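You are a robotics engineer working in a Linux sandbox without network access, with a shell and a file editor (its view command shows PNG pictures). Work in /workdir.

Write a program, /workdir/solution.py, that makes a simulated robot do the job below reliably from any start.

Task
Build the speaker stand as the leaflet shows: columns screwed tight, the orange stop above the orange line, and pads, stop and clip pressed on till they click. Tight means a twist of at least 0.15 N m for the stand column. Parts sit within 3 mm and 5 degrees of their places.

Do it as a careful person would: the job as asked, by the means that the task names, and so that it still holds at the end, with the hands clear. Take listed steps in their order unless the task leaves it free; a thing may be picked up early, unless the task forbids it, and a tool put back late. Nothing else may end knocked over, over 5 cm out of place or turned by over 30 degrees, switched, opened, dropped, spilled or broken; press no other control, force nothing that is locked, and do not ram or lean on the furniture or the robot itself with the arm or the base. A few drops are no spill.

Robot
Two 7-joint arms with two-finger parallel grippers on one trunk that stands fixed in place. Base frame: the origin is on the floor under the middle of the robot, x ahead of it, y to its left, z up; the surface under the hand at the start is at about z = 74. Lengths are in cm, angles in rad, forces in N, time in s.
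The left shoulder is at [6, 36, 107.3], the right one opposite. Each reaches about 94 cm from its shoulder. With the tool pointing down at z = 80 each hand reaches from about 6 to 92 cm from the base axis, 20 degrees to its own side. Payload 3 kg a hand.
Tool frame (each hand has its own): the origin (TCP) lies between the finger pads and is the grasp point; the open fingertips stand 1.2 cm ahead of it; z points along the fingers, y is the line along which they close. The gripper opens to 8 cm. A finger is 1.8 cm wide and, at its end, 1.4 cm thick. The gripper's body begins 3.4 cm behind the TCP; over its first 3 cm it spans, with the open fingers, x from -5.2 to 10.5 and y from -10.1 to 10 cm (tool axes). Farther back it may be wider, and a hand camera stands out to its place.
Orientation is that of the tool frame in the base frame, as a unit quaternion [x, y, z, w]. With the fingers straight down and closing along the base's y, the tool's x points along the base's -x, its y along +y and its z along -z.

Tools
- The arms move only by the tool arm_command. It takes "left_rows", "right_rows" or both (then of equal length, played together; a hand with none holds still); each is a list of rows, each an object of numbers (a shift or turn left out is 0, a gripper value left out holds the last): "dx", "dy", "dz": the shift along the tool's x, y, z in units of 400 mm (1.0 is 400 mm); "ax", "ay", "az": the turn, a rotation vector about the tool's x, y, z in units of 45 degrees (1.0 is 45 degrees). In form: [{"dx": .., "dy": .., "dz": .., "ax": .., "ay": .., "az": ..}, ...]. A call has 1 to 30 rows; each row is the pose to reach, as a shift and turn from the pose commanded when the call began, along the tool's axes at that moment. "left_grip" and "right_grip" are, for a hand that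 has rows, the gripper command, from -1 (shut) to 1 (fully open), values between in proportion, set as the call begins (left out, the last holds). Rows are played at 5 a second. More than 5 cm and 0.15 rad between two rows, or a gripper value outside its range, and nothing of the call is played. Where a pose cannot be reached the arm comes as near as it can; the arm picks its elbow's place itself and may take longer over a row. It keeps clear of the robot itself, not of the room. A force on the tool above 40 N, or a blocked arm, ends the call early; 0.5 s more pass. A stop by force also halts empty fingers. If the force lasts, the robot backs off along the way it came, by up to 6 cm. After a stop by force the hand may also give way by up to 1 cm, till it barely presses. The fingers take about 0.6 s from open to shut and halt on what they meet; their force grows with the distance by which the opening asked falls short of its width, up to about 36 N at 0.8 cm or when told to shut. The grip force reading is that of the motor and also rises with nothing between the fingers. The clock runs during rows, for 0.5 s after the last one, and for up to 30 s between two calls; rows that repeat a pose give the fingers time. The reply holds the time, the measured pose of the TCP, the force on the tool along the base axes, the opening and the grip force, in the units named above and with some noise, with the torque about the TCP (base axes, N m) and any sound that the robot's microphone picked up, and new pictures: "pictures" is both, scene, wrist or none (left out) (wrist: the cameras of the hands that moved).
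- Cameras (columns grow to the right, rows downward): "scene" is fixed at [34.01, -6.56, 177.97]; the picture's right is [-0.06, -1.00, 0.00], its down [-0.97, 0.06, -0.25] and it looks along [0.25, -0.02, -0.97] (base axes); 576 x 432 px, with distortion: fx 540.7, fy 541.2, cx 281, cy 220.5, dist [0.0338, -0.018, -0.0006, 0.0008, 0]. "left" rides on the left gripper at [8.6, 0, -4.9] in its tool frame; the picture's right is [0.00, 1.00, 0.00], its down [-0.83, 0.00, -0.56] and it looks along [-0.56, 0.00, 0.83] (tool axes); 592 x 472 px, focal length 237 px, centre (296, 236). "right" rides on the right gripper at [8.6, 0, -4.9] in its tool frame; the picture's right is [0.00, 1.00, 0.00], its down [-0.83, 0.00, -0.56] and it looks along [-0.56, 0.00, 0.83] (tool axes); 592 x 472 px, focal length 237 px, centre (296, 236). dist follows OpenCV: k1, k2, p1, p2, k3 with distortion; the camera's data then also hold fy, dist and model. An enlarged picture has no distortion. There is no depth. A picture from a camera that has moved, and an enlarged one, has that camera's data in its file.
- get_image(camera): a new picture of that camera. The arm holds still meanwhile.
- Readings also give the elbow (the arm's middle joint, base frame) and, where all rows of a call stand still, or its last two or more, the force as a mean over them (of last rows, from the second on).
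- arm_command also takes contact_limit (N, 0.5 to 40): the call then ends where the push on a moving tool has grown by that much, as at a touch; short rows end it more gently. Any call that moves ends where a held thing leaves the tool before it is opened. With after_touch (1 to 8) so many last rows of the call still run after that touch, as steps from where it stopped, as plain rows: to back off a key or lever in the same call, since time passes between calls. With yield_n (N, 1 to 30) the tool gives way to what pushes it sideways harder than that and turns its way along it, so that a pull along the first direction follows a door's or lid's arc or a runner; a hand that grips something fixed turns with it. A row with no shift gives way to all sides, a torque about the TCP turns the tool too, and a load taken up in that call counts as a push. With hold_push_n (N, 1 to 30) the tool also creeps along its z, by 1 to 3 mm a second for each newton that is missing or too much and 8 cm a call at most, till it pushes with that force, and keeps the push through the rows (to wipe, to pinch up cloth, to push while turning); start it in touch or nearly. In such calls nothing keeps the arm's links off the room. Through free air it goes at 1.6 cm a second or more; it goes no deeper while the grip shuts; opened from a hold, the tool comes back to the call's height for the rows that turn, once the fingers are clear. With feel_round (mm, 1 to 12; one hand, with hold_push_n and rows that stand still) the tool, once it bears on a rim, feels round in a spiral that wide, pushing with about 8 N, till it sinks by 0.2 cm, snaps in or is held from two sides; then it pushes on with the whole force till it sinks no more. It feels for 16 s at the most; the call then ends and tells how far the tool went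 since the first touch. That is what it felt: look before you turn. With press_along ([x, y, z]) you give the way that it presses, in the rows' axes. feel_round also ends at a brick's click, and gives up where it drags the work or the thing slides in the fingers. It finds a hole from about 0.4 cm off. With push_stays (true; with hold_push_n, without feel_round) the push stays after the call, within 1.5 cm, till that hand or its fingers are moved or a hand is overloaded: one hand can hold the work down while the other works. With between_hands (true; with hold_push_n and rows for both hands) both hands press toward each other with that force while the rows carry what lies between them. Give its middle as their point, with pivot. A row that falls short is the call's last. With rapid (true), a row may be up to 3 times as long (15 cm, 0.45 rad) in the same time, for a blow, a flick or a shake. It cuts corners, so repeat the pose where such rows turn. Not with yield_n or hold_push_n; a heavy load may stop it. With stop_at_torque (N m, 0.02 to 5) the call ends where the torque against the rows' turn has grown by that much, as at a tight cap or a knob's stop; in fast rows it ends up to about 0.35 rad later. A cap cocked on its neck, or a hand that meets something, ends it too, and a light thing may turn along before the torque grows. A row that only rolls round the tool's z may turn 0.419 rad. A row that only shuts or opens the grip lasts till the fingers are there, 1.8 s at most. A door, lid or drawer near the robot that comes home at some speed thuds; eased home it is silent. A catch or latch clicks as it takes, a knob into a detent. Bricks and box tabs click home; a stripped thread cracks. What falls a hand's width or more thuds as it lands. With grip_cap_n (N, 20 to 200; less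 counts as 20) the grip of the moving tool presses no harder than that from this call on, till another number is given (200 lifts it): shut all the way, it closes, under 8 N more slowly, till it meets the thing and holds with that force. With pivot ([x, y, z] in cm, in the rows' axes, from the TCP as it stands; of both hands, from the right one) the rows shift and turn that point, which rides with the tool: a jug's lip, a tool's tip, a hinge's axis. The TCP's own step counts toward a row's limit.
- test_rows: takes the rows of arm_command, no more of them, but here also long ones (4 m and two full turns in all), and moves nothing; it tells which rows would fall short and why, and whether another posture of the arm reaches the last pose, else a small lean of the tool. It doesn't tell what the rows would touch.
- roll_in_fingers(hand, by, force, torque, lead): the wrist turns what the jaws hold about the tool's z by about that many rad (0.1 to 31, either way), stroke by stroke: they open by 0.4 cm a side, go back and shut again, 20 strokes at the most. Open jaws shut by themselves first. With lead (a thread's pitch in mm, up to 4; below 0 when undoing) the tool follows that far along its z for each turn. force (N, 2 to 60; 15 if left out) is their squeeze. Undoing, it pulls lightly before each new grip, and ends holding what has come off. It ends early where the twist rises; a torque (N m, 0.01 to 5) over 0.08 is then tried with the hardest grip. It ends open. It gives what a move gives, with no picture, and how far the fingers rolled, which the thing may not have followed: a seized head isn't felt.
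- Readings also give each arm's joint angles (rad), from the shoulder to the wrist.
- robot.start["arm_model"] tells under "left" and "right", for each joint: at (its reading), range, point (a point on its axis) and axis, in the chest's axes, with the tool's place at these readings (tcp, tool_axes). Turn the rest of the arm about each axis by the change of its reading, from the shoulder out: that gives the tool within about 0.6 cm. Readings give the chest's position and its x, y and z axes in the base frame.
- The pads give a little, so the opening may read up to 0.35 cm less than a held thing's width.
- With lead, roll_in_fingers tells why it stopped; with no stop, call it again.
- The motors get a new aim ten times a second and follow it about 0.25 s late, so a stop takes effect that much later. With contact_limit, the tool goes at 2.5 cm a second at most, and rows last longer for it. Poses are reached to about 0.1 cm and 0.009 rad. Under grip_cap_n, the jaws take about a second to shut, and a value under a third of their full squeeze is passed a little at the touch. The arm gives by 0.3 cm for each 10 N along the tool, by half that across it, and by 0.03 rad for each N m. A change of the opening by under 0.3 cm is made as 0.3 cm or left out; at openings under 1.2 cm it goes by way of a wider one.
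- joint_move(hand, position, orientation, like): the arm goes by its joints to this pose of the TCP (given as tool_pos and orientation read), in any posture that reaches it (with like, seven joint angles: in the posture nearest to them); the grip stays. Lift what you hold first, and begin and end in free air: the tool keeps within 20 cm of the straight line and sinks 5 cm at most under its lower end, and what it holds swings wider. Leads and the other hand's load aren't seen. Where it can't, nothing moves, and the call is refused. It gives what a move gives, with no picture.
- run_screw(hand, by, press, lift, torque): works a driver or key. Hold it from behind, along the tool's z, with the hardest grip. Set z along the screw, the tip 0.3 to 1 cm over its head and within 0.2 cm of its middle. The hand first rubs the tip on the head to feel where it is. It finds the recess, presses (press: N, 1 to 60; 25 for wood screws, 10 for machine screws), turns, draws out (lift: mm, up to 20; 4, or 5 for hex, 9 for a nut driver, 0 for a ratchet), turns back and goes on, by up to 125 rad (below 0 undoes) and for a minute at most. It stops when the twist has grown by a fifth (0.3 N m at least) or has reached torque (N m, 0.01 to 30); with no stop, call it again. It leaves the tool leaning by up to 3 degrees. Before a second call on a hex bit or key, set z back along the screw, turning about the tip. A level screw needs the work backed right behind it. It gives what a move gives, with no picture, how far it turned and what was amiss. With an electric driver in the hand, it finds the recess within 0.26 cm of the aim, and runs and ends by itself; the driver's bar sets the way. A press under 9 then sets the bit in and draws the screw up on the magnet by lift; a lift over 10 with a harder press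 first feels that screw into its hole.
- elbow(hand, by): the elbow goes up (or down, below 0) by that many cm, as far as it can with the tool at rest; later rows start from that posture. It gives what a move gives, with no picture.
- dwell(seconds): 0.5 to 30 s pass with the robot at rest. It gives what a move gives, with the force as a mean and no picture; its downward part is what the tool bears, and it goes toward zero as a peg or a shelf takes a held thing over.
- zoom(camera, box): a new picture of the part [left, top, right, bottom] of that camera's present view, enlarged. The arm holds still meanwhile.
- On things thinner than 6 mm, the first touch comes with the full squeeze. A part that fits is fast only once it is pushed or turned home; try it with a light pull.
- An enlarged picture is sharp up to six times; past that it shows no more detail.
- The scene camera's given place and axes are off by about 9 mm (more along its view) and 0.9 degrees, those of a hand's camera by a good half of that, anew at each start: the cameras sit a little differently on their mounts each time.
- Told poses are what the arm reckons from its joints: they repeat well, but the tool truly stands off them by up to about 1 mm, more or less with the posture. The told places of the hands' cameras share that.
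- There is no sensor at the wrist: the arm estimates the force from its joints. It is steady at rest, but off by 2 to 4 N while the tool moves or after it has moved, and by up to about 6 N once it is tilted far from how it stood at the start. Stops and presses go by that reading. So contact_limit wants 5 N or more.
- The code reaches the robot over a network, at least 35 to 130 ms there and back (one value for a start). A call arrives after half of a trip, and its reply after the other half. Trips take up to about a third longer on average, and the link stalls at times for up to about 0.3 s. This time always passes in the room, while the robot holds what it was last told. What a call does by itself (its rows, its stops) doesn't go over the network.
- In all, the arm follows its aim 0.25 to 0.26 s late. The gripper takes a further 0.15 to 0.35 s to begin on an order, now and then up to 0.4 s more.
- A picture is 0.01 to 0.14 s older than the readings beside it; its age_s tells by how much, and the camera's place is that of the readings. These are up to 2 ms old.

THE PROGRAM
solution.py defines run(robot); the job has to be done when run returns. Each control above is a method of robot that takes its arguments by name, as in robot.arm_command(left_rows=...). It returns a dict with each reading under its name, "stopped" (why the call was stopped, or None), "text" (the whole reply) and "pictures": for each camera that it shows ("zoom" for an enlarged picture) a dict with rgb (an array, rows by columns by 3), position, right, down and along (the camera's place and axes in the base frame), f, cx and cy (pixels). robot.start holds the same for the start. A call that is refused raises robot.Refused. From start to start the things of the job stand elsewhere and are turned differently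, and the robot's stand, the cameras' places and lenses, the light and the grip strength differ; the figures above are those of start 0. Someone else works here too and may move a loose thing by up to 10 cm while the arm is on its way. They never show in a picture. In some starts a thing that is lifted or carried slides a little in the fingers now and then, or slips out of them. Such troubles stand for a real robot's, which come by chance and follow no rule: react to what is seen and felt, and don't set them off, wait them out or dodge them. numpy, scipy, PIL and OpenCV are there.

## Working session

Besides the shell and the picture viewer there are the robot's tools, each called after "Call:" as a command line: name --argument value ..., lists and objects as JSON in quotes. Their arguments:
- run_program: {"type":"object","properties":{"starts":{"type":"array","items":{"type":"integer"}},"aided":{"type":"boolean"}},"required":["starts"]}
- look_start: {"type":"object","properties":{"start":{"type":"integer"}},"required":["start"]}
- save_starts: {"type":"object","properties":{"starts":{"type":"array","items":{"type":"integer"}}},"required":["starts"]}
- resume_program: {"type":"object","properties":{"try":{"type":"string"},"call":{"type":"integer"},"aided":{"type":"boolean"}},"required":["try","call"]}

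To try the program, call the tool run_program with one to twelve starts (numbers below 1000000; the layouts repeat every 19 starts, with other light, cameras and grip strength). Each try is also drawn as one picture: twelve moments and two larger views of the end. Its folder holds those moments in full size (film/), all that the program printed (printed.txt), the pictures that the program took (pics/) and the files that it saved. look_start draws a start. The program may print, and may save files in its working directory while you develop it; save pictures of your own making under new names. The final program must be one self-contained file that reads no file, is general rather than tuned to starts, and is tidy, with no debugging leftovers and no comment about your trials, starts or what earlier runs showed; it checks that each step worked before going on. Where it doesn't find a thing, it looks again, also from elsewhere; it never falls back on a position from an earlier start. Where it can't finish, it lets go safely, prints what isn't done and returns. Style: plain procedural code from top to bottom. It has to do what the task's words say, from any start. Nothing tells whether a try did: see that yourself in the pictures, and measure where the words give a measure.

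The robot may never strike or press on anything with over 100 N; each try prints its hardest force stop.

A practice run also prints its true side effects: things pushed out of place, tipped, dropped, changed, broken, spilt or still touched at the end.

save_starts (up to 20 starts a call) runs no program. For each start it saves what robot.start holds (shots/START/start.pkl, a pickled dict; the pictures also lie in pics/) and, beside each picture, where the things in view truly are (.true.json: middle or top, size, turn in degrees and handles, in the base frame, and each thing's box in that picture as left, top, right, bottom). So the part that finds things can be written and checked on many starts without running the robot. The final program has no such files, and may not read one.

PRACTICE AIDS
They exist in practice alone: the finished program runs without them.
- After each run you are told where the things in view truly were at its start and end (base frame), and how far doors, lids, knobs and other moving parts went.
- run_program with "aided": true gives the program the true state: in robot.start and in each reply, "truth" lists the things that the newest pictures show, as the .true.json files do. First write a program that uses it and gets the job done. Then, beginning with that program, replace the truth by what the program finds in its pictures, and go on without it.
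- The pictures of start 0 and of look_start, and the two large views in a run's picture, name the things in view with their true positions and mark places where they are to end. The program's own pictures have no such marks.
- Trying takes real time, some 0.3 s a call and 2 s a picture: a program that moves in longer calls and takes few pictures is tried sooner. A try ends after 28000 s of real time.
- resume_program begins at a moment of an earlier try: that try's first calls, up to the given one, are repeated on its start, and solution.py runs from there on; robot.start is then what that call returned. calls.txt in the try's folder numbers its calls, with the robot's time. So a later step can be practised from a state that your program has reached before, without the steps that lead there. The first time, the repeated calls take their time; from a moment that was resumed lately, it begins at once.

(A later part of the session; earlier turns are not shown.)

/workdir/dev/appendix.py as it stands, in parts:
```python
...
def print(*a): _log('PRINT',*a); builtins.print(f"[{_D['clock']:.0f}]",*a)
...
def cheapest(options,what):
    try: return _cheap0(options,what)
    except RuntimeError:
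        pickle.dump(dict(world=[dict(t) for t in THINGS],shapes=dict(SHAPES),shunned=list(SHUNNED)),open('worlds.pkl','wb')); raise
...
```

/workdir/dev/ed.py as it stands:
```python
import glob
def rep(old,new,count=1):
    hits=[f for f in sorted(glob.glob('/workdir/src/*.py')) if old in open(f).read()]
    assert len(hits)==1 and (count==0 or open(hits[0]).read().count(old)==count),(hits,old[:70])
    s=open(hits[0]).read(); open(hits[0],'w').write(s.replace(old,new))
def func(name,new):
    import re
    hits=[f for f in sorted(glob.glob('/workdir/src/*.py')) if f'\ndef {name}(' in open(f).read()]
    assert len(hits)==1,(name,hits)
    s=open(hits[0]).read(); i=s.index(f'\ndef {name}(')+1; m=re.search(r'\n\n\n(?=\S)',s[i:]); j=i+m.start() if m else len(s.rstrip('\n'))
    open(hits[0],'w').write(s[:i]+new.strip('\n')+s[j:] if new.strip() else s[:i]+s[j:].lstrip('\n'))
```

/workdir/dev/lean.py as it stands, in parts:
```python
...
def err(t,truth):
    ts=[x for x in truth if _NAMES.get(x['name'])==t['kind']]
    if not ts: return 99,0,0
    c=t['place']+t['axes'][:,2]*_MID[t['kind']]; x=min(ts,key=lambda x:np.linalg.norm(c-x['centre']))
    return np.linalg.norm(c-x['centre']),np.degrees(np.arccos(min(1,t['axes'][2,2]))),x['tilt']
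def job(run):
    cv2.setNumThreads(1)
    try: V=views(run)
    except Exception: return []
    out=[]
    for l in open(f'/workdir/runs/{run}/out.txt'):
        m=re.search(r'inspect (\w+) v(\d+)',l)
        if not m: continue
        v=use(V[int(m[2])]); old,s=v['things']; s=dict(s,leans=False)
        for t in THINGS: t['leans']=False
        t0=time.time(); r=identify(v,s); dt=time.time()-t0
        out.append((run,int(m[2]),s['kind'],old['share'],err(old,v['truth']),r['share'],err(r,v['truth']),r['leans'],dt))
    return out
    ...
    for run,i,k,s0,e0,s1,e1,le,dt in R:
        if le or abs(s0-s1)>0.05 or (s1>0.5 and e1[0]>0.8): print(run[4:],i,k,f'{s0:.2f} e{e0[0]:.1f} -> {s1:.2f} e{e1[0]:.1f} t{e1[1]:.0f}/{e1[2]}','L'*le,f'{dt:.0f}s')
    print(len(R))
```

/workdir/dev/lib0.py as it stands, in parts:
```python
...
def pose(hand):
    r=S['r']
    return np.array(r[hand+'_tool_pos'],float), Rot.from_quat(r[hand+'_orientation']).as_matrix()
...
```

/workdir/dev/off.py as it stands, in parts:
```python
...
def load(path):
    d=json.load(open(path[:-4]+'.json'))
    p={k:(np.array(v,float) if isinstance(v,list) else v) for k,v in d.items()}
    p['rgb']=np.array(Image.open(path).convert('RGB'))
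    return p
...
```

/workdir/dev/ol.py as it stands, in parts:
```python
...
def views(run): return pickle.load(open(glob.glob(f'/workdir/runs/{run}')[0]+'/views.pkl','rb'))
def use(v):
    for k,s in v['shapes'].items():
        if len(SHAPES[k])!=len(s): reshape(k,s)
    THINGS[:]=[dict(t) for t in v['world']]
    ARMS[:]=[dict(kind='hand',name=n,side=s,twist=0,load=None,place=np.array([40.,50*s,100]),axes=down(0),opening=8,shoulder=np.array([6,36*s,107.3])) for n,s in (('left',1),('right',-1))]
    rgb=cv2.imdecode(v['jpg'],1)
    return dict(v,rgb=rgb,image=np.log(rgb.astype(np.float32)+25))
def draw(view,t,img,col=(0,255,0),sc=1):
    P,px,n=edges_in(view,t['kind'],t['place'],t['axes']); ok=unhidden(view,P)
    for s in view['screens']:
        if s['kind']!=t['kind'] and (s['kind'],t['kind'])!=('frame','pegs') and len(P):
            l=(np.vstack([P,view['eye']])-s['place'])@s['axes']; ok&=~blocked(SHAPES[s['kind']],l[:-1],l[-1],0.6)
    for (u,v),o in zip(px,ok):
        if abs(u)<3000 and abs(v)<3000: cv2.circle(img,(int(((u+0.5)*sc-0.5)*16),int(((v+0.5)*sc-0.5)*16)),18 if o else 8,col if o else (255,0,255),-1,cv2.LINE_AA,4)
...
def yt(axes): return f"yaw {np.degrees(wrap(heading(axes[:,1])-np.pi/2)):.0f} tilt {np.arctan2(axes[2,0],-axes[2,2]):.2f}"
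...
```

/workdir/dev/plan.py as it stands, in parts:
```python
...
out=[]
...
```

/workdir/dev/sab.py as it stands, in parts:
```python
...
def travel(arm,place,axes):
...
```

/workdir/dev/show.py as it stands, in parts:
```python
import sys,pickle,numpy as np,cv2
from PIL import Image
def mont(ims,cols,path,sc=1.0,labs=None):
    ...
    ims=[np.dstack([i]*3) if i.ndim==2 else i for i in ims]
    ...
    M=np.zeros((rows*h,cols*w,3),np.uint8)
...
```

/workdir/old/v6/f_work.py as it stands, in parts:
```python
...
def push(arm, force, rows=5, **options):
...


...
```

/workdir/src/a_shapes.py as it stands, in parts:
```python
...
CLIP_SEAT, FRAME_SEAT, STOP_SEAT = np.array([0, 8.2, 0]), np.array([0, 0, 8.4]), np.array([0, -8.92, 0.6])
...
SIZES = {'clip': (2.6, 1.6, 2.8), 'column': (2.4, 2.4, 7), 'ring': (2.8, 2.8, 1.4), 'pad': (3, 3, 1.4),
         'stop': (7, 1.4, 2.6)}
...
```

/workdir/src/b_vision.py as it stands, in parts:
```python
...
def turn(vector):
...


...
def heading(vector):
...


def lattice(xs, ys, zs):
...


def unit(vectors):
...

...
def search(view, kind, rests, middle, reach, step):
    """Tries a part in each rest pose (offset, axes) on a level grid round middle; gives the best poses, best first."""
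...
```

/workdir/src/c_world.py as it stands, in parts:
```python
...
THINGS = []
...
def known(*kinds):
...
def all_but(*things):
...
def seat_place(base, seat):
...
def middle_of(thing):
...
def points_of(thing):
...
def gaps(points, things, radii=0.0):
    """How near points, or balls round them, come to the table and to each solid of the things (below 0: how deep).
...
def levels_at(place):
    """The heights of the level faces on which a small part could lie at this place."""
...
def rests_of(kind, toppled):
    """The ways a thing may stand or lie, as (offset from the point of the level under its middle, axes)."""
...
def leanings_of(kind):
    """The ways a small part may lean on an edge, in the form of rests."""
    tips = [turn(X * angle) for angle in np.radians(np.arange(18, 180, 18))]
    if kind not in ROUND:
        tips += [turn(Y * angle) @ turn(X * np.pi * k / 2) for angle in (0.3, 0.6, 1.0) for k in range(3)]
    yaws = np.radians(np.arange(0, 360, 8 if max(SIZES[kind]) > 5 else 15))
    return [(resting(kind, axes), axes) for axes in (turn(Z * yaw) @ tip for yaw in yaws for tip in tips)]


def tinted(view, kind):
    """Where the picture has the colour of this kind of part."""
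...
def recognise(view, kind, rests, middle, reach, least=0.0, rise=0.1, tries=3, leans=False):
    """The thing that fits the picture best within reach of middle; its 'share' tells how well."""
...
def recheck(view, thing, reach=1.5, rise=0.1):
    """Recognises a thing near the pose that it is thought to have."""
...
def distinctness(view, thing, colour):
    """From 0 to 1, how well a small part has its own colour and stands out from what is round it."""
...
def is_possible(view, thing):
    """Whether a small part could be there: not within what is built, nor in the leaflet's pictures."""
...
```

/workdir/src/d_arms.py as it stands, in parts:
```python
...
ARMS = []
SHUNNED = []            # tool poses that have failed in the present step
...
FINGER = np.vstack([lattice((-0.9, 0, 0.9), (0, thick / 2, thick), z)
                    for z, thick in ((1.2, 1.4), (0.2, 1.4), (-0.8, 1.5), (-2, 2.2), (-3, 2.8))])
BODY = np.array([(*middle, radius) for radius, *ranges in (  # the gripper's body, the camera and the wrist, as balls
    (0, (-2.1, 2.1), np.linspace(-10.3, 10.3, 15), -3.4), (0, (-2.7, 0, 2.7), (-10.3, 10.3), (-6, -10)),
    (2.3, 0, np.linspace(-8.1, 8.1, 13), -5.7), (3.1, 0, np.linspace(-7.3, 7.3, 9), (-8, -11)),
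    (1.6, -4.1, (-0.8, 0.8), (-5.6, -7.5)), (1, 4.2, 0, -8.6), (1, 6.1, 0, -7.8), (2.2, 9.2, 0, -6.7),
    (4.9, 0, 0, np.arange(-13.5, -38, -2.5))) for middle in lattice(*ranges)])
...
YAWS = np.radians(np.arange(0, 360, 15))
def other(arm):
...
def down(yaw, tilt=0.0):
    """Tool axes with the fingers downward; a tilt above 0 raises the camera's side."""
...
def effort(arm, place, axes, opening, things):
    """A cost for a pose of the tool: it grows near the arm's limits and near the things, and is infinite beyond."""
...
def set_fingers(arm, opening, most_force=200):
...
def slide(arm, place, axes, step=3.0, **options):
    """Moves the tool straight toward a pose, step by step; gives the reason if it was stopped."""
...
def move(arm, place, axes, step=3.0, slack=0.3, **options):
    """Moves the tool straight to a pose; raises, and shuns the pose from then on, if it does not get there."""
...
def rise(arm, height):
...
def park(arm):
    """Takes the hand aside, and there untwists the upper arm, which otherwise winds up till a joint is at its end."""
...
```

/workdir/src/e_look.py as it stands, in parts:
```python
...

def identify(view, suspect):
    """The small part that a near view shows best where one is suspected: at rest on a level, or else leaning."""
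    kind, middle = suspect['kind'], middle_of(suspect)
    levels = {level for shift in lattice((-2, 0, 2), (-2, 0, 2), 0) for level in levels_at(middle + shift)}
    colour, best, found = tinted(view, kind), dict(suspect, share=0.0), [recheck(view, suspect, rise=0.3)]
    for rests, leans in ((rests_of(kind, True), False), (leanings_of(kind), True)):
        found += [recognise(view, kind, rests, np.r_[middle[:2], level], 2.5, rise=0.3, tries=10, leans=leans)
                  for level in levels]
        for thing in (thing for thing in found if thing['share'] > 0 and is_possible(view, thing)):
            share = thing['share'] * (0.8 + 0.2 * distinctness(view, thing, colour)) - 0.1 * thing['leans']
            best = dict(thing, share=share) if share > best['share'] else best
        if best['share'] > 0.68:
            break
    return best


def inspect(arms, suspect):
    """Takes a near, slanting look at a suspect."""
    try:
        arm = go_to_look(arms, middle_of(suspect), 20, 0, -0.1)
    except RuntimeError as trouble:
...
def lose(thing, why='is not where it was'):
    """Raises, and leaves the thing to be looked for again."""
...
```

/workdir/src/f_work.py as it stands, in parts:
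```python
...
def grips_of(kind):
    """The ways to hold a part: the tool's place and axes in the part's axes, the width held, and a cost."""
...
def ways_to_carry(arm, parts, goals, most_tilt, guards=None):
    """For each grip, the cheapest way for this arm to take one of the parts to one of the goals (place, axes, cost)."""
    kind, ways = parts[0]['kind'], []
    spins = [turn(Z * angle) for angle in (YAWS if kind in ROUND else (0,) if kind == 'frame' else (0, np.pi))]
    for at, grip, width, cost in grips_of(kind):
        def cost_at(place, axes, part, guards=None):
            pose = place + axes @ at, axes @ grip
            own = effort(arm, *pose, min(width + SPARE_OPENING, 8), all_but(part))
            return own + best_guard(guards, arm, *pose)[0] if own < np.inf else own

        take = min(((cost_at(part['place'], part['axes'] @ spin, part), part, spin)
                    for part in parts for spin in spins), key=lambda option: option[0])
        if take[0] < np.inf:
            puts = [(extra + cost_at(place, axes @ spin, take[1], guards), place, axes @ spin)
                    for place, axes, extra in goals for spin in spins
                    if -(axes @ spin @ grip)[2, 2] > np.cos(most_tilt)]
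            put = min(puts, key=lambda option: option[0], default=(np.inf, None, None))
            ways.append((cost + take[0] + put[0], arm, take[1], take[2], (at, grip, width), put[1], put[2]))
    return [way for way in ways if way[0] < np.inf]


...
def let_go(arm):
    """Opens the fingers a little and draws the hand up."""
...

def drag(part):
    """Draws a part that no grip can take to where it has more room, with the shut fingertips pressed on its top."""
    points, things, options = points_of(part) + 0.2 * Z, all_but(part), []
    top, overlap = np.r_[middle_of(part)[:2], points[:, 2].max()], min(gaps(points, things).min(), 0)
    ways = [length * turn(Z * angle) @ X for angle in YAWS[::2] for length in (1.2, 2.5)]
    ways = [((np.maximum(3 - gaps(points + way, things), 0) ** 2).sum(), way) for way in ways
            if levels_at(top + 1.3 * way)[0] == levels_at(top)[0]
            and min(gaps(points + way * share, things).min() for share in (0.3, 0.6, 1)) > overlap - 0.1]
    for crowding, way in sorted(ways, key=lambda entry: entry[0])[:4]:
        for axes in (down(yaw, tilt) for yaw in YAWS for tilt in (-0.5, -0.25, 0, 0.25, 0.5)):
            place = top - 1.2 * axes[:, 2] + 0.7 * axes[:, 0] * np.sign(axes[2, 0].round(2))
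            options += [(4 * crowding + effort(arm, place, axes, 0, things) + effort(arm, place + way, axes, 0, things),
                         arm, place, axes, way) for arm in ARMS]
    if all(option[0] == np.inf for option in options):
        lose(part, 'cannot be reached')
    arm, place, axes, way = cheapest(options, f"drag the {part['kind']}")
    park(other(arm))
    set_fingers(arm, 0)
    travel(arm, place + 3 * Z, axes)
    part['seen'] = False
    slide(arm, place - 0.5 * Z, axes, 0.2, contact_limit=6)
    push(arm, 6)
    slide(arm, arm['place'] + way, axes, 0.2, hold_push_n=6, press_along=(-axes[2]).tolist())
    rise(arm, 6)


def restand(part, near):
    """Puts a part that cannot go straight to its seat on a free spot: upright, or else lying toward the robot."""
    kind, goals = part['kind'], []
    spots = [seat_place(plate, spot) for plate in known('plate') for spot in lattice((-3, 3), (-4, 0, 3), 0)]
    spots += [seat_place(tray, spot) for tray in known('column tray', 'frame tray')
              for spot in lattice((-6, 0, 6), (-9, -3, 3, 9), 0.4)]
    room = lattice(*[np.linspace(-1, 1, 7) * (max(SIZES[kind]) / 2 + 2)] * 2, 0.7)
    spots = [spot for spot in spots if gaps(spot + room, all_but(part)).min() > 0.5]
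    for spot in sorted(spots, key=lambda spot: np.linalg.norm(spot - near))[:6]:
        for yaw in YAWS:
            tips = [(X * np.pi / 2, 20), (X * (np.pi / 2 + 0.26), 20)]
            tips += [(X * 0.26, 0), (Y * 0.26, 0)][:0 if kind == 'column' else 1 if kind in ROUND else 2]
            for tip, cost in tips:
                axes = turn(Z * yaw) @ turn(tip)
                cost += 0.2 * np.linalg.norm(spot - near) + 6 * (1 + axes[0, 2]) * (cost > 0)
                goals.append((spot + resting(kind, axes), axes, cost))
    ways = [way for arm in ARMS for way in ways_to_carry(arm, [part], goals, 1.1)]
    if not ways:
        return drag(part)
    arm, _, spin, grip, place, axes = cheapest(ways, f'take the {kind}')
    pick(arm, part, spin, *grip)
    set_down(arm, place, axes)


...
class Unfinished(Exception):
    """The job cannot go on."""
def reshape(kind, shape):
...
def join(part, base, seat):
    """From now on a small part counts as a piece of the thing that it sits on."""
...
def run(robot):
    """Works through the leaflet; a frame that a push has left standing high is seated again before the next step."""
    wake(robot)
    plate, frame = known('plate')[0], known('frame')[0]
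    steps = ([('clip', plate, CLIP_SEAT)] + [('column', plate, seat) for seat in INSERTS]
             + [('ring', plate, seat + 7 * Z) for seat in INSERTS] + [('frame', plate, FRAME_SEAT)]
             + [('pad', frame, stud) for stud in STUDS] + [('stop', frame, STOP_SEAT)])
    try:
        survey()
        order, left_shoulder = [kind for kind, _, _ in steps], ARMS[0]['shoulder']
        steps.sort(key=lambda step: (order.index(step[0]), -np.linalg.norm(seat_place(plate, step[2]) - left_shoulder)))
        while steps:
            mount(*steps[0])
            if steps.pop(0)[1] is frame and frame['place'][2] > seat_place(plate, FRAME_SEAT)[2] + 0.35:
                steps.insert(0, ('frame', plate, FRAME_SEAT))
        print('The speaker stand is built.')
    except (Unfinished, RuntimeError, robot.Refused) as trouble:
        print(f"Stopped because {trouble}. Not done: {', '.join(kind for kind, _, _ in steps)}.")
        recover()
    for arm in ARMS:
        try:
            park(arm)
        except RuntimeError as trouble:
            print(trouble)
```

```bash
cd /workdir; cat > dev/e11.py <<'EOF'
from ed import *
func('identify','''
def identify(view, suspect):
    """The small part that a near view shows best where one is suspected: at rest on a level, or else leaning."""
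    kind, middle = suspect['kind'], middle_of(suspect)

    def rated(thing):
        return dict(thing, share=thing['share'] and thing['share'] * (0.8 + 0.2 * distinctness(view, thing, colour)))

    def tried(rests, levels, leans):
        return [rated(recognise(view, kind, rests, np.r_[middle[:2], level], 2.5, rise=0.3, tries=10, leans=leans))
                for level in levels]

    colour = tinted(view, kind)
    found = tried(rests_of(kind, True), levels_at(middle), False) + [rated(recheck(view, suspect, rise=0.3))]
    if all(thing['share'] < 0.68 for thing in found):
        levels = {level for shift in lattice((-2, 0, 2), (-2, 0, 2), 0) for level in levels_at(middle + shift)}
        found += [thing for thing in tried(leanings_of(kind), levels, True) if thing['share'] > 0.78]
    return max((thing for thing in found if is_possible(view, thing)), key=lambda thing: thing['share'],
               default=dict(suspect, share=0.0))
''')
rep('''    tips = [turn(X * angle) for angle in np.radians(np.arange(18, 180, 18))]
''','''    angles = {'column': (78, 102), 'ring': range(18, 90, 18)}.get(kind, range(18, 180, 18))
    tips = [turn(X * np.radians(angle)) for angle in angles]
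''')
EOF
cd dev; python3 e11.py; sed -i 's/if le or abs(s0-s1)>0.05 or/if (le and (s1<0.82 or e1[0]>0.5)) or (not le and abs(s0-s1)>0.05) or/; s/print(len(R))/print(len(R),sum(r[7] for r in R))/' lean.py; time OMP_NUM_THREADS=1 OPENBLAS_NUM_THREADS=1 timeout 560 python3 lean.py
```

```text
start105 217 pad 0.81 e0.2 -> 0.44 e8.3 t90/0  0s
start105 229 pad 0.82 e0.2 -> 0.47 e8.3 t90/0  0s
start105 241 pad 0.83 e0.1 -> 0.27 e9.4 t90/0  0s
start105 255 pad 0.82 e0.1 -> 0.54 e9.2 t90/0  0s
start105 283 pad 0.84 e0.2 -> 0.27 e9.4 t90/0  0s
start108 235 stop 0.51 e0.2 -> 0.81 e1.5 t21/56 L 7s
start108 258 stop 0.16 e1.2 -> 0.00 e0.6 t0/90  2s
start3 157 ring 0.34 e6.4 -> 0.18 e7.5 t90/0  1s
start7 77 column 0.64 e1.4 -> 0.64 e1.4 t90/90  1s
start9 22 clip 0.51 e3.8 -> 0.52 e3.8 t90/0  1s
start9 24 clip 0.46 e15.2 -> 0.54 e15.3 t0/0  3s
start9 28 clip 0.49 e16.2 -> 0.58 e14.4 t90/0  2s
start9 139 ring 0.97 e99.0 -> 0.96 e99.0 t0/0  0s
138 29
real	2m24.727s
user	3m3.096s
sys	0m0.330s
```

```bash
cd /workdir; cat dev/plan.py; cat dev/drop.py
```

```text
"""planner dry run on the true layouts"""
import sys; sys.path.insert(0,'/workdir/dev')
from off import alltrue
import ol, numpy as np
from ol import *
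N={'stand base plate':'plate','top frame':'frame','stand column':'column','damper ring':'ring','cork pad':'pad','front stop':'stop','cable clip':'clip'}
MID={'plate':-0.3,'frame':0.7,'column':4.25,'ring':0.7,'pad':0.7,'stop':1.3,'clip':1.4}
import pickle; LEAF=pickle.load(open('/workdir/dev/leaf.pkl','rb'))
def setup(s):
    for k,sh in BARE_SHAPES.items(): reshape(k,sh)
    THINGS[:]=[]; SHUNNED.clear()
    for t in alltrue(s):
        k=N[t['name']]; A=turn(Z*np.radians(t['yaw']))
        if t['tilt']>80: A=A@turn(X*np.pi/2)
        THINGS.append(dict(kind=k,place=np.array(t['centre'])-A[:,2]*MID[k],axes=A,seen=True,fast=False))
    st=known('stop')[0]; A=turn(Z*(wrap(heading(st['axes'][:,0])+np.pi/2,np.pi)-np.pi/2)); T=st['place']-A@[-5.1,11.3,0.4]
    THINGS.append(dict(kind='frame tray',place=T,axes=A,seen=True))
    THINGS.append(dict(kind='basket',place=T+[23.5,-27.5,0],axes=turn(-Z*np.pi/2),seen=True))
    c=sorted([c['place'] for c in known('column')],key=lambda p:-p[1]); A=turn(Z*heading(c[-1]-c[0]))
    THINGS.append(dict(kind='column tray',place=np.mean(c,0)-A@[0,9.6,1.4],axes=A,seen=True))
    THINGS.append(dict(kind='leaflet',place=LEAF[s][0],axes=LEAF[s][1],seen=True))
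    ARMS[:]=[dict(kind='hand',name=n,side=s,twist=0,load=None,place=np.array([40.,50*s,100]),axes=down(0),opening=8,shoulder=np.array([6,36*s,107.3])) for n,s in (('left',1),('right',-1))]
out=[]
_ch=ol.cheapest
def ch(options,what):
    r=_ch(options,what)
    if what.startswith("take") and len(r)>4: out.append(f"[{min(o[0] for o in options):.0f} {r[0]['name'][0]} {yt(r[1]['axes']@r[2]@r[3][1]).replace('yaw ','').replace(' tilt ','/')}>{yt(r[5]@r[3][1]).replace('yaw ','').replace(' tilt ','/')}")
    return r
ol.cheapest=ch
def pick(arm,part,spin,at,grip,width): arm['load']=part; arm['g']=at,grip,width; part['axes']=part['axes']@spin
def set_down(arm,place,axes):
    if len(out)>7: raise LookupError
    p=arm['load']; arm['load']=None; k=p['kind']; lev=place-resting(k,axes)
    up=np.argmax(np.abs(axes[2])); v=axes[:,up]*np.sign(axes[2,up]); r=np.cross(v,Z); A=turn(unit(r)*np.arcsin(min(1,np.linalg.norm(r))))@axes
    p.update(place=lev+resting(k,A),axes=A); out.append(f" down{np.round(lev-known('plate')[0]['place'],0)[:2]}]")
def insert(arm,base,seat,spin):
    p=arm['load']; arm['load']=None; p.update(place=seat_place(base,seat),axes=base['axes']@spin); STEP['fast']=True
    if base['kind']=='frame':
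        g=best_guard(guards_for(other(arm),base,seat),arm,p['place']+p['axes']@arm['g'][0],p['axes']@arm['g'][1]); out.append(f" w{arm['g'][2]:.0f} G{g[0]:.0f} "+yt(g[2]).replace('yaw ','').replace(' tilt ','/'))
    out.append(']')
ol.pick,ol.set_down,ol.insert=pick,set_down,insert
ol.locate=lambda *a,**k:0; ol.find_missing=lambda *a:0; ol.recover=lambda:0
def pr(*a):
    out.append(' !'+str(a[0])[14:])
    if sum(o.startswith(' !') for o in out)>1: raise LookupError
ol.print=pr
kinds=sys.argv[1].split(',')
for s in map(int,sys.argv[2:]):
    setup(s); plate,frame=known('plate')[0],known('frame')[0]
    steps = ([('clip', plate, CLIP_SEAT)] + [('column', plate, i) for i in INSERTS] + [('ring', plate, i + 7 * Z) for i in INSERTS] + [('frame', plate, FRAME_SEAT)] + [('pad', frame, stud) for stud in STUDS] + [('stop', frame, STOP_SEAT)])
    order = [kind for kind, _, _ in steps]
    steps.sort(key=lambda step: (order.index(step[0]), -np.linalg.norm(seat_place(plate, step[2]) - ARMS[0]['shoulder'])))
    last=None; line=''
    for kind,base,seat in steps:
        out.clear(); t=time.time()
        if kind in kinds:
            try: mount(kind,base,seat)
            except (LookupError,Unfinished): out.append('FAILED')
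            if kind!=last: line+=f'\n{s} {kind} '
            line+=''.join(out)+f"{time.time()-t:.0f}s "; last=kind
            if 'FAILED' not in out: continue
        p=known(kind)[0]
        if kind=='frame': p.update(place=seat_place(base,seat),axes=base['axes'])
        else:
            THINGS[:]=all_but(p); reshape(base['kind'], SHAPES[base['kind']] + [(a,b,m+seat,h) for a,b,m,h in SHAPES[kind]])
    print(line.strip('\n'),flush=True)
"""map of how costly it is to take a part dropped on/near the plate"""
import sys; sys.path.insert(0,'/workdir/dev')
args=sys.argv[1:]; sys.argv=['','']
exec(open('/workdir/dev/plan.py').read().split('kinds=sys.argv')[0])
kind,s,ncol,nring=args[0],int(args[1]),int(args[2]),int(args[3]); lying=len(args)>4
setup(s); plate=known('plate')[0]
seats=sorted(INSERTS,key=lambda i:-np.linalg.norm(seat_place(plate,i)-ARMS[0]['shoulder']))
def put(k,seat):
    p=known(k)[0]; THINGS[:]=all_but(p); reshape('plate', SHAPES['plate'] + [(a,b,m+seat,h) for a,b,m,h in SHAPES[k]])
put('clip',CLIP_SEAT)
for i in seats[:ncol]: put('column',i)
for i in seats[:nring]: put('ring',i+7*Z)
part=known(kind)[0]; rng=np.random.default_rng(0)
print(kind,s,'plate',np.round(plate['place'],1),round(np.degrees(heading(plate['axes'][:,0]))))
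def one(xy):
    x,y=xy
    A=turn(Z*np.random.default_rng(int(1000+x*37+y*11)).uniform(0,6.3))@turn(X*np.pi/2*lying)
    on=abs(x)<8.7 and abs(y)<10
    part.update(place=seat_place(plate,np.array([x,y,0 if on else -1.4]))+resting(kind,A),axes=A)
    if gaps(points_of(part),all_but(part)).min()<-0.05: return '   .'
    best=np.inf
    for arm in ARMS:
        for at,grip,width,cost in grips_of(kind):
            for spin in [turn(Z*a) for a in (YAWS if kind in ROUND else (0,np.pi))]:
                best=min(best,cost+effort(arm,part['place']+A@spin@at,A@spin@grip,min(width+SPARE_OPENING,8),all_but(part)))
    return '  XX' if best==np.inf else f'{best:4.0f}'
from multiprocessing import Pool
xs=np.arange(-12,12.1,1.5); ys=np.arange(-13.5,13.6,1.5)
with Pool(8) as P: R=P.map(one,[(x,y) for y in ys for x in xs])
for j,y in enumerate(ys): print(f'{y:6.1f}',''.join(R[j*len(xs):(j+1)*len(xs)]))
```

```bash
cd /workdir/dev; cat > idv.py <<'EOF'
from ol import *
ims=[];labs=[];run=None
for a in sys.argv[1:]:
    if '_' in a: run=a; V=views(run); continue
    v=use(V[int(a)]); old,s=v['things']; s=dict(s,leans=False)
    for t in THINGS: t['leans']=False
    r=identify(v,s); im=v['rgb'].copy(); draw(v,r,im); ims.append(im)
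    labs.append(f"{run} {a} {r['share']:.2f} d{distinctness(v,r,tinted(v,r['kind'])):.2f} {np.round(r['place'],1)}")
mont(ims,3,'/workdir/pics/idv.png',0.7,labs)
EOF
python3 idv.py 029_start9 22 24 28 029_start105 255 229 029_start108 235
```

```text
(no output)
```

View /workdir/pics/idv.png

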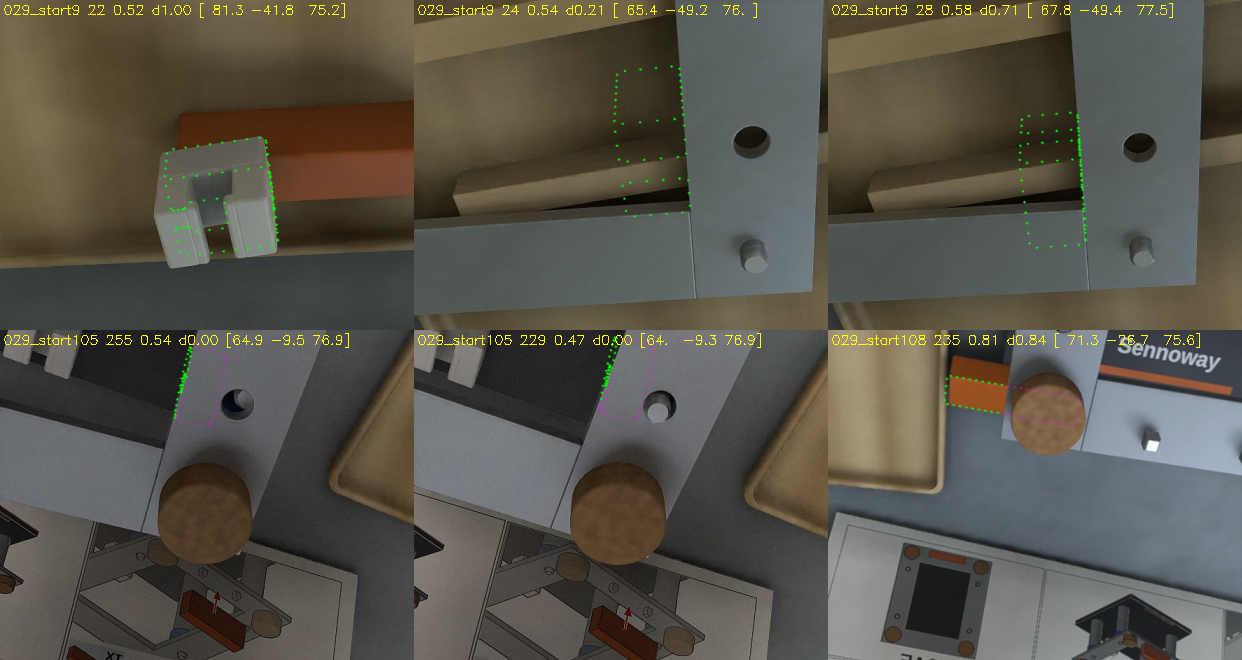

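```bash
cd /workdir/dev; cat > dstat.py <<'EOF'
from lean import *
for run in sorted(os.path.basename(p) for p in glob.glob('/workdir/runs/02[789]_*')):
    try: V=views(run)
    except Exception: continue
    for l in open(f'/workdir/runs/{run}/out.txt'):
        m=re.search(r'inspect (\w+) v(\d+)',l)
        if not m: continue
        v=use(V[int(m[2])]); t=v['things'][0]
        if t['share']<0.45: continue
        e=err(t,v['truth']); d=distinctness(v,t,tinted(v,t['kind']))
        print(t['kind'],'T' if e[0]<0.5 or e[0]==99 else 'F',f"{t['share']/(0.8+0.2*d):.2f}/{d:.2f}")
EOF
python3 dstat.py | sort | awk '{k=$1" "$2; a[k]=a[k]" "$3} END{for(k in a) print k":"a[k]}' | sort
```

```text
clip F: 0.51/1.00 0.54/0.24 0.60/0.12 0.66/1.00
clip T: 0.71/1.00 0.73/1.00 0.74/1.00 0.75/1.00 0.77/1.00 0.78/1.00 0.81/1.00 0.81/1.00 0.83/1.00 0.86/1.00 0.86/1.00 0.86/1.00 0.87/1.00 0.88/1.00 0.88/1.00
column F: 0.64/1.00
column T: 0.64/0.75 0.66/1.00 0.69/0.71 0.69/1.00 0.70/0.75 0.71/0.70 0.71/0.82 0.75/1.00 0.75/1.00 0.76/0.60 0.78/0.32 0.78/1.00 0.80/1.00 0.80/1.00 0.80/1.00 0.80/1.00 0.81/1.00 0.81/1.00 0.82/1.00 0.82/1.00 0.83/1.00 0.83/1.00 0.83/1.00 0.83/1.00 0.84/1.00 0.85/1.00
pad T: 0.56/1.00 0.76/1.00 0.81/1.00 0.82/1.00 0.82/1.00 0.83/1.00 0.83/1.00 0.84/1.00 0.84/1.00 0.85/1.00 0.85/1.00 0.86/1.00
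ring T: 0.92/1.00 0.93/1.00 0.96/1.00 0.97/1.00 0.97/1.00
stop F: 0.47/1.00 0.56/1.00
stop T: 0.52/0.89 0.84/0.70 0.88/1.00 0.90/1.00 0.90/1.00 0.90/1.00 0.90/1.00 0.90/1.00 0.91/1.00 0.91/1.00 0.91/1.00 0.91/1.00 0.91/1.00 0.91/1.00 0.92/1.00 0.92/1.00 0.92/1.00 0.92/1.00 0.92/1.00 0.92/1.00 0.92/1.00 0.92/1.00 0.92/1.00 0.93/1.00
```

```bash
cd /workdir; cat > dev/e12.py <<'EOF'
from ed import *
rep('''        return dict(thing, share=thing['share'] and thing['share'] * (0.8 + 0.2 * distinctness(view, thing, colour)))
''','''        plain = distinctness(view, thing, tinted(view, kind)) if thing['share'] else 0
        return dict(thing, share=thing['share'] * (0.65 + 0.35 * plain))
''')
rep('''    colour = tinted(view, kind)
    found = tried(''','''    found = tried(''')
rep('''def drag(part):''','''def swivel(part):
    """Turns a long, lying part that no grip can take, by shutting the fingers on it aslant; tells whether it could."""
    along, things, options = part['axes'][:, np.argmax(SIZES[part['kind']])], all_but(part), []
    for skew, flip, tilt in lattice((-0.8, -0.4, 0.4, 0.8), (0, np.pi), (-0.25, 0, 0.25)):
        place, axes = middle_of(part) + 0.85 * Z, down(heading(along) + skew + flip, tilt)
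        options += [(effort(arm, place, axes, 7, things) + effort(arm, place, axes, 3.5, things), arm, place, axes)
                    for arm in ARMS]
    if max(SIZES[part['kind']]) < 5 or abs(along[2]) > 0.5 or all(option[0] == np.inf for option in options):
        return False
    arm, place, axes = cheapest(options, f"turn the {part['kind']}")
    SHUNNED.append((arm['name'], place, axes))
    park(other(arm))
    travel(arm, place + 4 * Z, axes)
    set_fingers(arm, 7)
    part['seen'] = False
    move(arm, place, axes, 0.3, contact_limit=10)
    set_fingers(arm, 0, 20)
    let_go(arm)
    return True


def drag(part):''')
rep("        return drag(part)","        return swivel(part) or drag(part)")
rep('''    kind, ways = parts[0]['kind'], []
    spins =''','''    kind, ways, frame = parts[0]['kind'], [], known('frame')[0]
    parts = [part for part in parts
             if part['place'][2] > frame['place'][2] - 2 or gaps(points_of(part), [frame])[1:].min(initial=1) > 0.2]
    spins =''')
rep('''        take = min(((cost_at(part['place'], part['axes'] @ spin, part), part, spin)
                    for part in parts for spin in spins), key=lambda option: option[0])''','''        take = min(((cost_at(part['place'], part['axes'] @ spin, part), part, spin)
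                    for part in parts for spin in spins), key=lambda option: option[0], default=(np.inf,))''')
rep("frame['place'][2] > seat_place(plate, FRAME_SEAT)[2] + 0.35:","abs(frame['place'] - seat_place(plate, FRAME_SEAT))[2] > 0.35:")
EOF
cd dev; python3 e12.py; cd ..; cat > dev/mkresume.py <<'EOF'
"""mkresume RUN VIEW NDONE -> dev/res.py: go on from a saved world"""
import sys,pickle,base64,re,numpy as np
run,i,n=sys.argv[1],int(sys.argv[2]),int(sys.argv[3])
v=pickle.load(open(f'/workdir/runs/{run}/views.pkl','rb'))[i]
trim={m[1]:np.r_[eval(m[2]),np.radians(eval(m[3]))].tolist() for m in re.finditer(r'CAL (\w+) (\[.*?\]) (\[.*?\])',open(f'/workdir/runs/{run}/out.txt').read())}
w=[dict(kind=t['kind'],place=t['place'].tolist(),axes=t['axes'].tolist(),seen=t['seen']) for t in v['world']]
sh={k:[(a,b,np.array(m).tolist(),np.array(h).tolist()) for a,b,m,h in s] for k,s in v['shapes'].items()}
open('/workdir/dev/res.py','w').write(f'''
_W={w!r}
_SH={sh!r}
_TRIM={trim!r}
_wake=wake
def wake(robot):
    l,r=robot.get_image(camera='left'),robot.get_image(camera='right')
    s=dict(robot.dwell(seconds=0.5)); s['pictures']=dict(left=l['pictures']['left'],right=r['pictures']['right']); robot.start=s
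    _wake(robot)
    THINGS[:]=[dict(t,place=np.array(t['place']),axes=np.array(t['axes']),leans=False) for t in _W]
    for k,s in _SH.items(): reshape(k,[(a,b,np.array(m),np.array(h)) for a,b,m,h in s])
    for arm in ARMS: arm['trim']=np.array(_TRIM[arm['name']])
def survey(): pass
_mount=mount
def mount(*a):
    _D['m']=_D.get('m',0)+1
    if {n}<_D['m']<={n}+{int(sys.argv[4])}: _mount(*a)
    elif _D['m']>{n}: raise Unfinished('practice ends here')
''')
print([ (t['kind'],np.round(t['place'],1).tolist(),t['seen']) for t in w if t['kind'] in sys.argv[5].split(',')])
EOF
python3 dev/mkresume.py 029_start7 107 4 1 column; grep -n "" runs/029_start7/calls.txt | sed -n '394,397p' | cut -c1-160
cat > dev/sw.py <<'EOF'
from ol import *
v=use(views('029_start7')[107])
import ol
p=[t for t in known('column') if abs(t['axes'][2,2])<0.5][0]
def ch(options,what):
    for o in sorted(options,key=lambda o:o[0])[:4]: print(round(o[0],1),o[1]['name'],yt(o[3]))
    raise SystemExit
ol.cheapest=ch
print(np.degrees(heading(p['axes'][:,2])), swivel(p))
EOF
cd dev; python3 sw.py; time python3 plan.py clip,frame,stop 0 1 2 3 4 5 6 7 8 9 > /tmp/p1.txt & python3 plan.py clip,frame,stop 10 11 12 13 14 15 16 17 18 > /tmp/p2.txt; wait; grep -c "" /tmp/p1.txt /tmp/p2.txt; grep -h -E "FAILED|!" /tmp/p1.txt /tmp/p2.txt
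```

```text
[('column', [49.5, -17.3, 75.4], True), ('column', [70.2, -5.4, 75.1], True)]
394:394 1035.6 s zoom
395:395 1035.7 s zoom
396:396 1038.5 s arm_command
397:397 1043.7 s arm_command
-72.1174084384427 False
/tmp/p1.txt:0
/tmp/p2.txt:0Traceback (most recent call last):
  File "/workdir/dev/plan.py", line 49, in <module>
    setup(s); plate,frame=known('plate')[0],known('frame')[0]
    ~~~~~^^^
  File "/workdir/dev/plan.py", line 12, in setup
    for t in alltrue(s):
             ~~~~~~~^^^
  File "/workdir/dev/off.py", line 25, in alltrue
    for t in json.load(open(f'shots/{s}/pics/000_{c}.true.json'))['things']: th[(t['name'],tuple(t['centre']))]=t
                       ~~~~^^^^^^^^^^^^^^^^^^^^^^^^^^^^^^^^^^^^^
FileNotFoundError: [Errno 2] No such file or directory: 'shots/10/pics/000_scene.true.json'
Traceback (most recent call last):
  File "/workdir/dev/plan.py", line 49, in <module>
    setup(s); plate,frame=known('plate')[0],known('frame')[0]
    ~~~~~^^^
  File "/workdir/dev/plan.py", line 12, in setup
    for t in alltrue(s):
             ~~~~~~~^^^
  File "/workdir/dev/off.py", line 25, in alltrue
    for t in json.load(open(f'shots/{s}/pics/000_{c}.true.json'))['things']: th[(t['name'],tuple(t['centre']))]=t
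                       ~~~~^^^^^^^^^^^^^^^^^^^^^^^^^^^^^^^^^^^^^
FileNotFoundError: [Errno 2] No such file or directory: 'shots/0/pics/000_scene.true.json'

real	0m0.717s
user	0m0.687s
sys	0m0.028s
```

```bash
cd /workdir; (python3 dev/plan.py clip,frame,stop 0 1 2 3 4 5 6 7 8 9 > /tmp/p1.txt; python3 dev/plan.py clip,frame,stop 10 11 12 13 14 15 16 17 18 > /tmp/p2.txt) 2>/tmp/perr.txt &
cd /workdir; cat > dev/sw.py <<'EOF'
from ol import *
v=use(views('029_start7')[107])
p=[t for t in known('column') if abs(t['axes'][2,2])<0.5][0]
for t in THINGS: print(t['kind'],np.round(t['place'],1),round(np.degrees(heading(t['axes'][:,0]))),end='; ')
print(np.round(middle_of(p),1))
for tilt in (-0.75,-0.5,-0.25,0,0.25,0.5,0.75):
    row=''
    for yaw in YAWS:
        axes=down(yaw,tilt); place=middle_of(p)+0.85*Z
        bad=''
        finger=FINGER+Y*3.5
        for t in all_but(p):
            if gaps(place+BODY[:,:3]@axes.T,[t],BODY[:,3])[1:].min(initial=9)<0.3: bad+=t['kind'][0].upper()
            elif gaps(place+np.vstack([finger,finger*[1,-1,1]])@axes.T,[t])[1:].min(initial=9)<-0.05: bad+=t['kind'][0]
        e=min(effort(a,place,axes,7,all_but(p)) for a in ARMS)
        row+=f'{(bad or ("x" if e==np.inf else f"{e:.0f}")):>4}'
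    print(f'{tilt:5}',row)
print('     ',''.join(f'{y:4.0f}' for y in np.degrees(YAWS)))
EOF
python3 dev/sw.py
```

```text
plate [ 56.3 -12.6  75.4] 71; frame [ 50.9 -39.6  75.7] -91; column [ 49.5 -17.3  75.4] -79; column [70.2 -5.4 75.1] 18; ring [51.7 25.3 74.4] 0; ring [51.9 19.3 74.4] 0; ring [52.  13.3 74.4] 0; ring [52.2  7.3 74.4] 0; pad [43.  13.1 74.4] 0; pad [43.1  7.1 74.4] 0; pad [42.6 25.1 74.4] 0; pad [42.8 19.1 74.4] 0; stop [ 65.6 -34.7  74.3] 89; column tray [51.8 16.4 74. ] -89; frame tray [ 54.3 -39.7  74. ] -91; leaflet [72.2 -0.8 74.1] -85; basket [ 77.4 -67.9  73.9] -91; [71.3 -8.8 75.1]
-0.75    P   P  Pl  PL  PL  PL  pL  pL  pL   L   L   L   L   L   L   L  pL  pL  PL PCL  PL  PL  PL  Pl
 -0.5    P   P  PL  PL  PL  PL  PL  pL  pL  pL   L   L   L   L   L   L  pL  PL  PL  PL  PL  PL  PL  Pl
-0.25    P   9   L  PL  PL  PL  PL  pL  pL  pL   L   L   L   L   L   L  pL  PL  PL  PL  PL   L   L  PL
    0   PL  PL   L   L  PL  PL  PL  PL  pL   L   L   L   L   L   L   L  PL  PL  PL  PL  pL   L  PL  PL
 0.25   PL   L   L   L  pL  PL  PL  PL  PL   L  PL  PL  PL  PL   L  PL  PL  PL  PL  pL  pL  pL   L  PL
  0.5    L   L   L   L  pL  PL  PL  PL  PL  PL  PL  Pl   P   P  PL  PL  PL  PL  PL  pL  pL  pL   L   L
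 0.75    L   L   L   L  pL  pL  PL  PL  PL  PL  PL  Pl   P   P  Pl  PL  PL  PL  pL  pL  pL   L   L   L
         0  15  30  45  60  75  90 105 120 135 150 165 180 195 210 225 240 255 270 285 300 315 330 345
```

```bash
cd /workdir; cat > dev/e13.py <<'EOF'
from ed import *
func('swivel','')
rep("        return swivel(part) or drag(part)","        return drag(part)")
func('drag','''
def drag(part):
    """Draws a part that no grip can take to where it has more room, with the shut fingertips pressed on its top."""
    def trouble_after(way):
        moved = dict(part, place=part['place'] + way)
        grip = min(take_cost(arm, moved, grip, things)[0] for arm in ARMS for grip in grips_of(part['kind']))
        return min(grip, 50) + 4 * (np.maximum(3 - gaps(points + way, things), 0) ** 2).sum() + np.linalg.norm(way)

    points, things, options = points_of(part) + 0.2 * Z, all_but(part), []
    top, overlap = np.r_[middle_of(part)[:2], points[:, 2].max()], min(gaps(points, things).min(), 0)
    for way in (length * turn(Z * angle) @ X for angle in YAWS[::2] for length in (1.2, 2.5, 5, 8)):
        room = min(gaps(points + way * share, things).min() for share in (0.2, 0.4, 0.6, 0.8, 1))
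        if room > overlap - 0.1 and levels_at(top + way + unit(way))[0] == levels_at(top)[0]:
            trouble = trouble_after(way)
            for axes in (down(yaw, tilt) for yaw in YAWS for tilt in (-0.5, -0.25, 0, 0.25, 0.5)):
                place = top - 1.2 * axes[:, 2] + 0.7 * axes[:, 0] * np.sign(axes[2, 0].round(2))
                options += [(trouble + max(effort(arm, place + way * share, axes, 0, things) for share in (0, 0.5, 1)),
                             arm, place, axes, way) for arm in ARMS]
    if all(option[0] == np.inf for option in options):
        lose(part, 'cannot be reached')
    arm, place, axes, way = cheapest(options, f"drag the {part['kind']}")
    park(other(arm))
    set_fingers(arm, 0)
    travel(arm, place + 3 * Z, axes)
    part['seen'] = False
    slide(arm, place - 0.5 * Z, axes, 0.2, contact_limit=6)
    push(arm, 6)
    slide(arm, arm['place'] + way, axes, 0.2, hold_push_n=6, press_along=(-axes[2]).tolist())
    rise(arm, 6)
''')
EOF
grep -n "def ways_to_carry" -A 26 src/f_work.py; cat /tmp/p1.txt /tmp/perr.txt | cut -c1-200
```

```text
53:def ways_to_carry(arm, parts, goals, most_tilt, guards=None):
54-    """For each grip, the cheapest way for this arm to take one of the parts to one of the goals (place, axes, cost)."""
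55-    kind, ways, frame = parts[0]['kind'], [], known('frame')[0]
56-    parts = [part for part in parts
57-             if part['place'][2] > frame['place'][2] - 2 or gaps(points_of(part), [frame])[1:].min(initial=1) > 0.2]
58-    spins = [turn(Z * angle) for angle in (YAWS if kind in ROUND else (0,) if kind == 'frame' else (0, np.pi))]
59-    for at, grip, width, cost in grips_of(kind):
60-        def cost_at(place, axes, part, guards=None):
61-            pose = place + axes @ at, axes @ grip
62-            own = effort(arm, *pose, min(width + SPARE_OPENING, 8), all_but(part))
63-            return own + best_guard(guards, arm, *pose)[0] if own < np.inf else own
64-
65-        take = min(((cost_at(part['place'], part['axes'] @ spin, part), part, spin)
66-                    for part in parts for spin in spins), key=lambda option: option[0], default=(np.inf,))
67-        if take[0] < np.inf:
68-            puts = [(extra + cost_at(place, axes @ spin, take[1], guards), place, axes @ spin)
69-                    for place, axes, extra in goals for spin in spins
70-                    if -(axes @ spin @ grip)[2, 2] > np.cos(most_tilt)]
71-            put = min(puts, key=lambda option: option[0], default=(np.inf, None, None))
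72-            ways.append((cost + take[0] + put[0], arm, take[1], take[2], (at, grip, width), put[1], put[2]))
73-    return [way for way in ways if way[0] < np.inf]
74-
75-
76-def pick(arm, part, spin, at, grip, width):
77-    """Takes hold of a part with this grip, once two looks in a row agree on where it lies."""
78-    def grasp(height=0.0):
79-        return seat_place(part, at) + height * Z, part['axes'] @ grip
0 clip [29 r -100/-0.26>90/-0.26 down[-2.  4.]][9 r 0/-0.52>90/0.79 down[-4. -2.]][0 r 0/0.00>70/0.00]8s 
0 frame [1 r 0/0.00>160/0.00]0s 
0 stop [10 r 90/-0.26>70/-0.26 w1 G7 -87/-0.50]1s 
```

```bash
cd /workdir; cat > dev/e13.py <<'EOF'
from ed import *
func('swivel','')
rep("        return swivel(part) or drag(part)","        return drag(part)")
func('drag','''
def hardship(part, shift):
    """A cost that tells how hard a part would be to take if it lay shifted like this."""
    place, part['place'] = part['place'], part['place'] + shift
    ways = [way for arm in ARMS for way in ways_to_carry(arm, [part], [(part['place'], part['axes'], 0)], 1.1)]
    crowding = (np.maximum(3 - gaps(points_of(part), all_but(part)), 0) ** 2).sum()
    part['place'] = place
    return min([way[0] for way in ways] + [80]) + 4 * crowding


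def drag(part):
    """Draws a part that no grip can take to where it has more room, with the shut fingertips pressed on its top."""
    points, things, poses, options = points_of(part) + 0.2 * Z, all_but(part), [], []
    top, overlap = np.r_[middle_of(part)[:2], points[:, 2].max()], min(gaps(points, things).min(), 0)
    for axes in (down(yaw, tilt) for yaw in YAWS for tilt in (-0.5, -0.25, 0, 0.25, 0.5)):
        place = top - 1.2 * axes[:, 2] + 0.7 * axes[:, 0] * np.sign(axes[2, 0].round(2))
        poses += [(effort(arm, place, axes, 0, things), arm, place, axes) for arm in ARMS]
    poses = [pose for pose in sorted(poses, key=lambda pose: pose[0])[:24] if pose[0] < np.inf]
    for way in (length * turn(Z * angle) @ X for angle in YAWS[::2] for length in (1.2, 2.5, 5, 8)):
        room = min(gaps(points + way * share, things).min() for share in (0.2, 0.4, 0.6, 0.8, 1))
        if poses and room > overlap - 0.1 and levels_at(top + way + unit(way))[0] == levels_at(top)[0]:
            gain = hardship(part, way) + np.linalg.norm(way)
            options += [(gain + cost + max(effort(arm, place + way * share, axes, 0, things) for share in (0.5, 1)),
                         arm, place, axes, way) for cost, arm, place, axes in poses]
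    if all(option[0] == np.inf for option in options):
        lose(part, 'cannot be reached')
    arm, place, axes, way = cheapest(options, f"drag the {part['kind']}")
    park(other(arm))
    set_fingers(arm, 0)
    travel(arm, place + 3 * Z, axes)
    part['seen'] = False
    slide(arm, place - 0.5 * Z, axes, 0.2, contact_limit=6)
    push(arm, 6)
    slide(arm, arm['place'] + way, axes, 0.2, hold_push_n=6, press_along=(-axes[2]).tolist())
    rise(arm, 6)
''')
rep("gain = hardship","trouble = hardship"); rep("[(gain + cost +","[(trouble + cost +")
EOF
cd dev; python3 e13.py; cat > sw.py <<'EOF'
from ol import *
import ol
class E(Exception): pass
def ch(options,what):
    for o in sorted(options,key=lambda o:o[0])[:3]: print(what,round(o[0],1),o[1]['name'],yt(o[3]),np.round(o[4],1),'hard',round(hardship(p,o[4])))
    raise E
ol.cheapest=ch
for run,i,k in (('029_start7',107,'column'),('029_start108',239,'stop'),('029_start0',296,'stop')):
    V=views(run); v=use(V[i])
    if k=='stop': p=known(k)[0]; p.update(v['things'][0])
    else: p=[t for t in known('column') if abs(t['axes'][2,2])<0.5][0]
    t=time.time(); print(run,np.round(middle_of(p),1),'now',hardship(p,0*Z))
    try: drag(p)
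    except E: pass
    except RuntimeError as e: print(e)
    print(round(time.time()-t))
EOF
python3 sw.py;  cat /tmp/p1.txt /tmp/perr.txt | cut -c1-200
```

```text
029_start7 [71.3 -8.8 75.1] now 160.54498983020508
drag the column 149.9 right yaw 15 tilt -0.25 [-1.   0.6  0. ] hard 141
drag the column 151.2 right yaw 15 tilt -0.25 [-1.2  0.   0. ] hard 144
drag the column 151.6 right yaw 15 tilt 0.00 [-1.   0.6  0. ] hard 141
1
029_start108 [ 72.8 -25.4  74.5] now 148.9931995666073
drag the stop 205.2 right yaw 135 tilt -0.50 [-0.  -1.2  0. ] hard 181
drag the stop inf right yaw 135 tilt -0.50 [1.2 0.  0. ] hard 134
drag the stop inf right yaw 135 tilt -0.50 [2.5 0.  0. ] hard 139
2
029_start0 [ 81.9 -21.7  74.6] now 252.40455131720373
the stop cannot be reached
0
0 clip [29 r -100/-0.26>90/-0.26 down[-2.  4.]][9 r 0/-0.52>90/0.79 down[-4. -2.]][0 r 0/0.00>70/0.00]8s 
0 frame [1 r 0/0.00>160/0.00]0s 
0 stop [10 r 90/-0.26>70/-0.26 w1 G7 -87/-0.50]1s 
1 clip [29 r -91/-0.00>90/-0.00 down[-3.  3.]][9 r 0/-0.52>75/0.79 down[-3.  3.]][0 r 75/-0.00>-2/0.00]16s 
1 frame [1 r 7/0.00>178/0.00]0s 
1 stop [10 r 97/-0.26>88/-0.26 w1 G8 -72/-0.50]2s 
```

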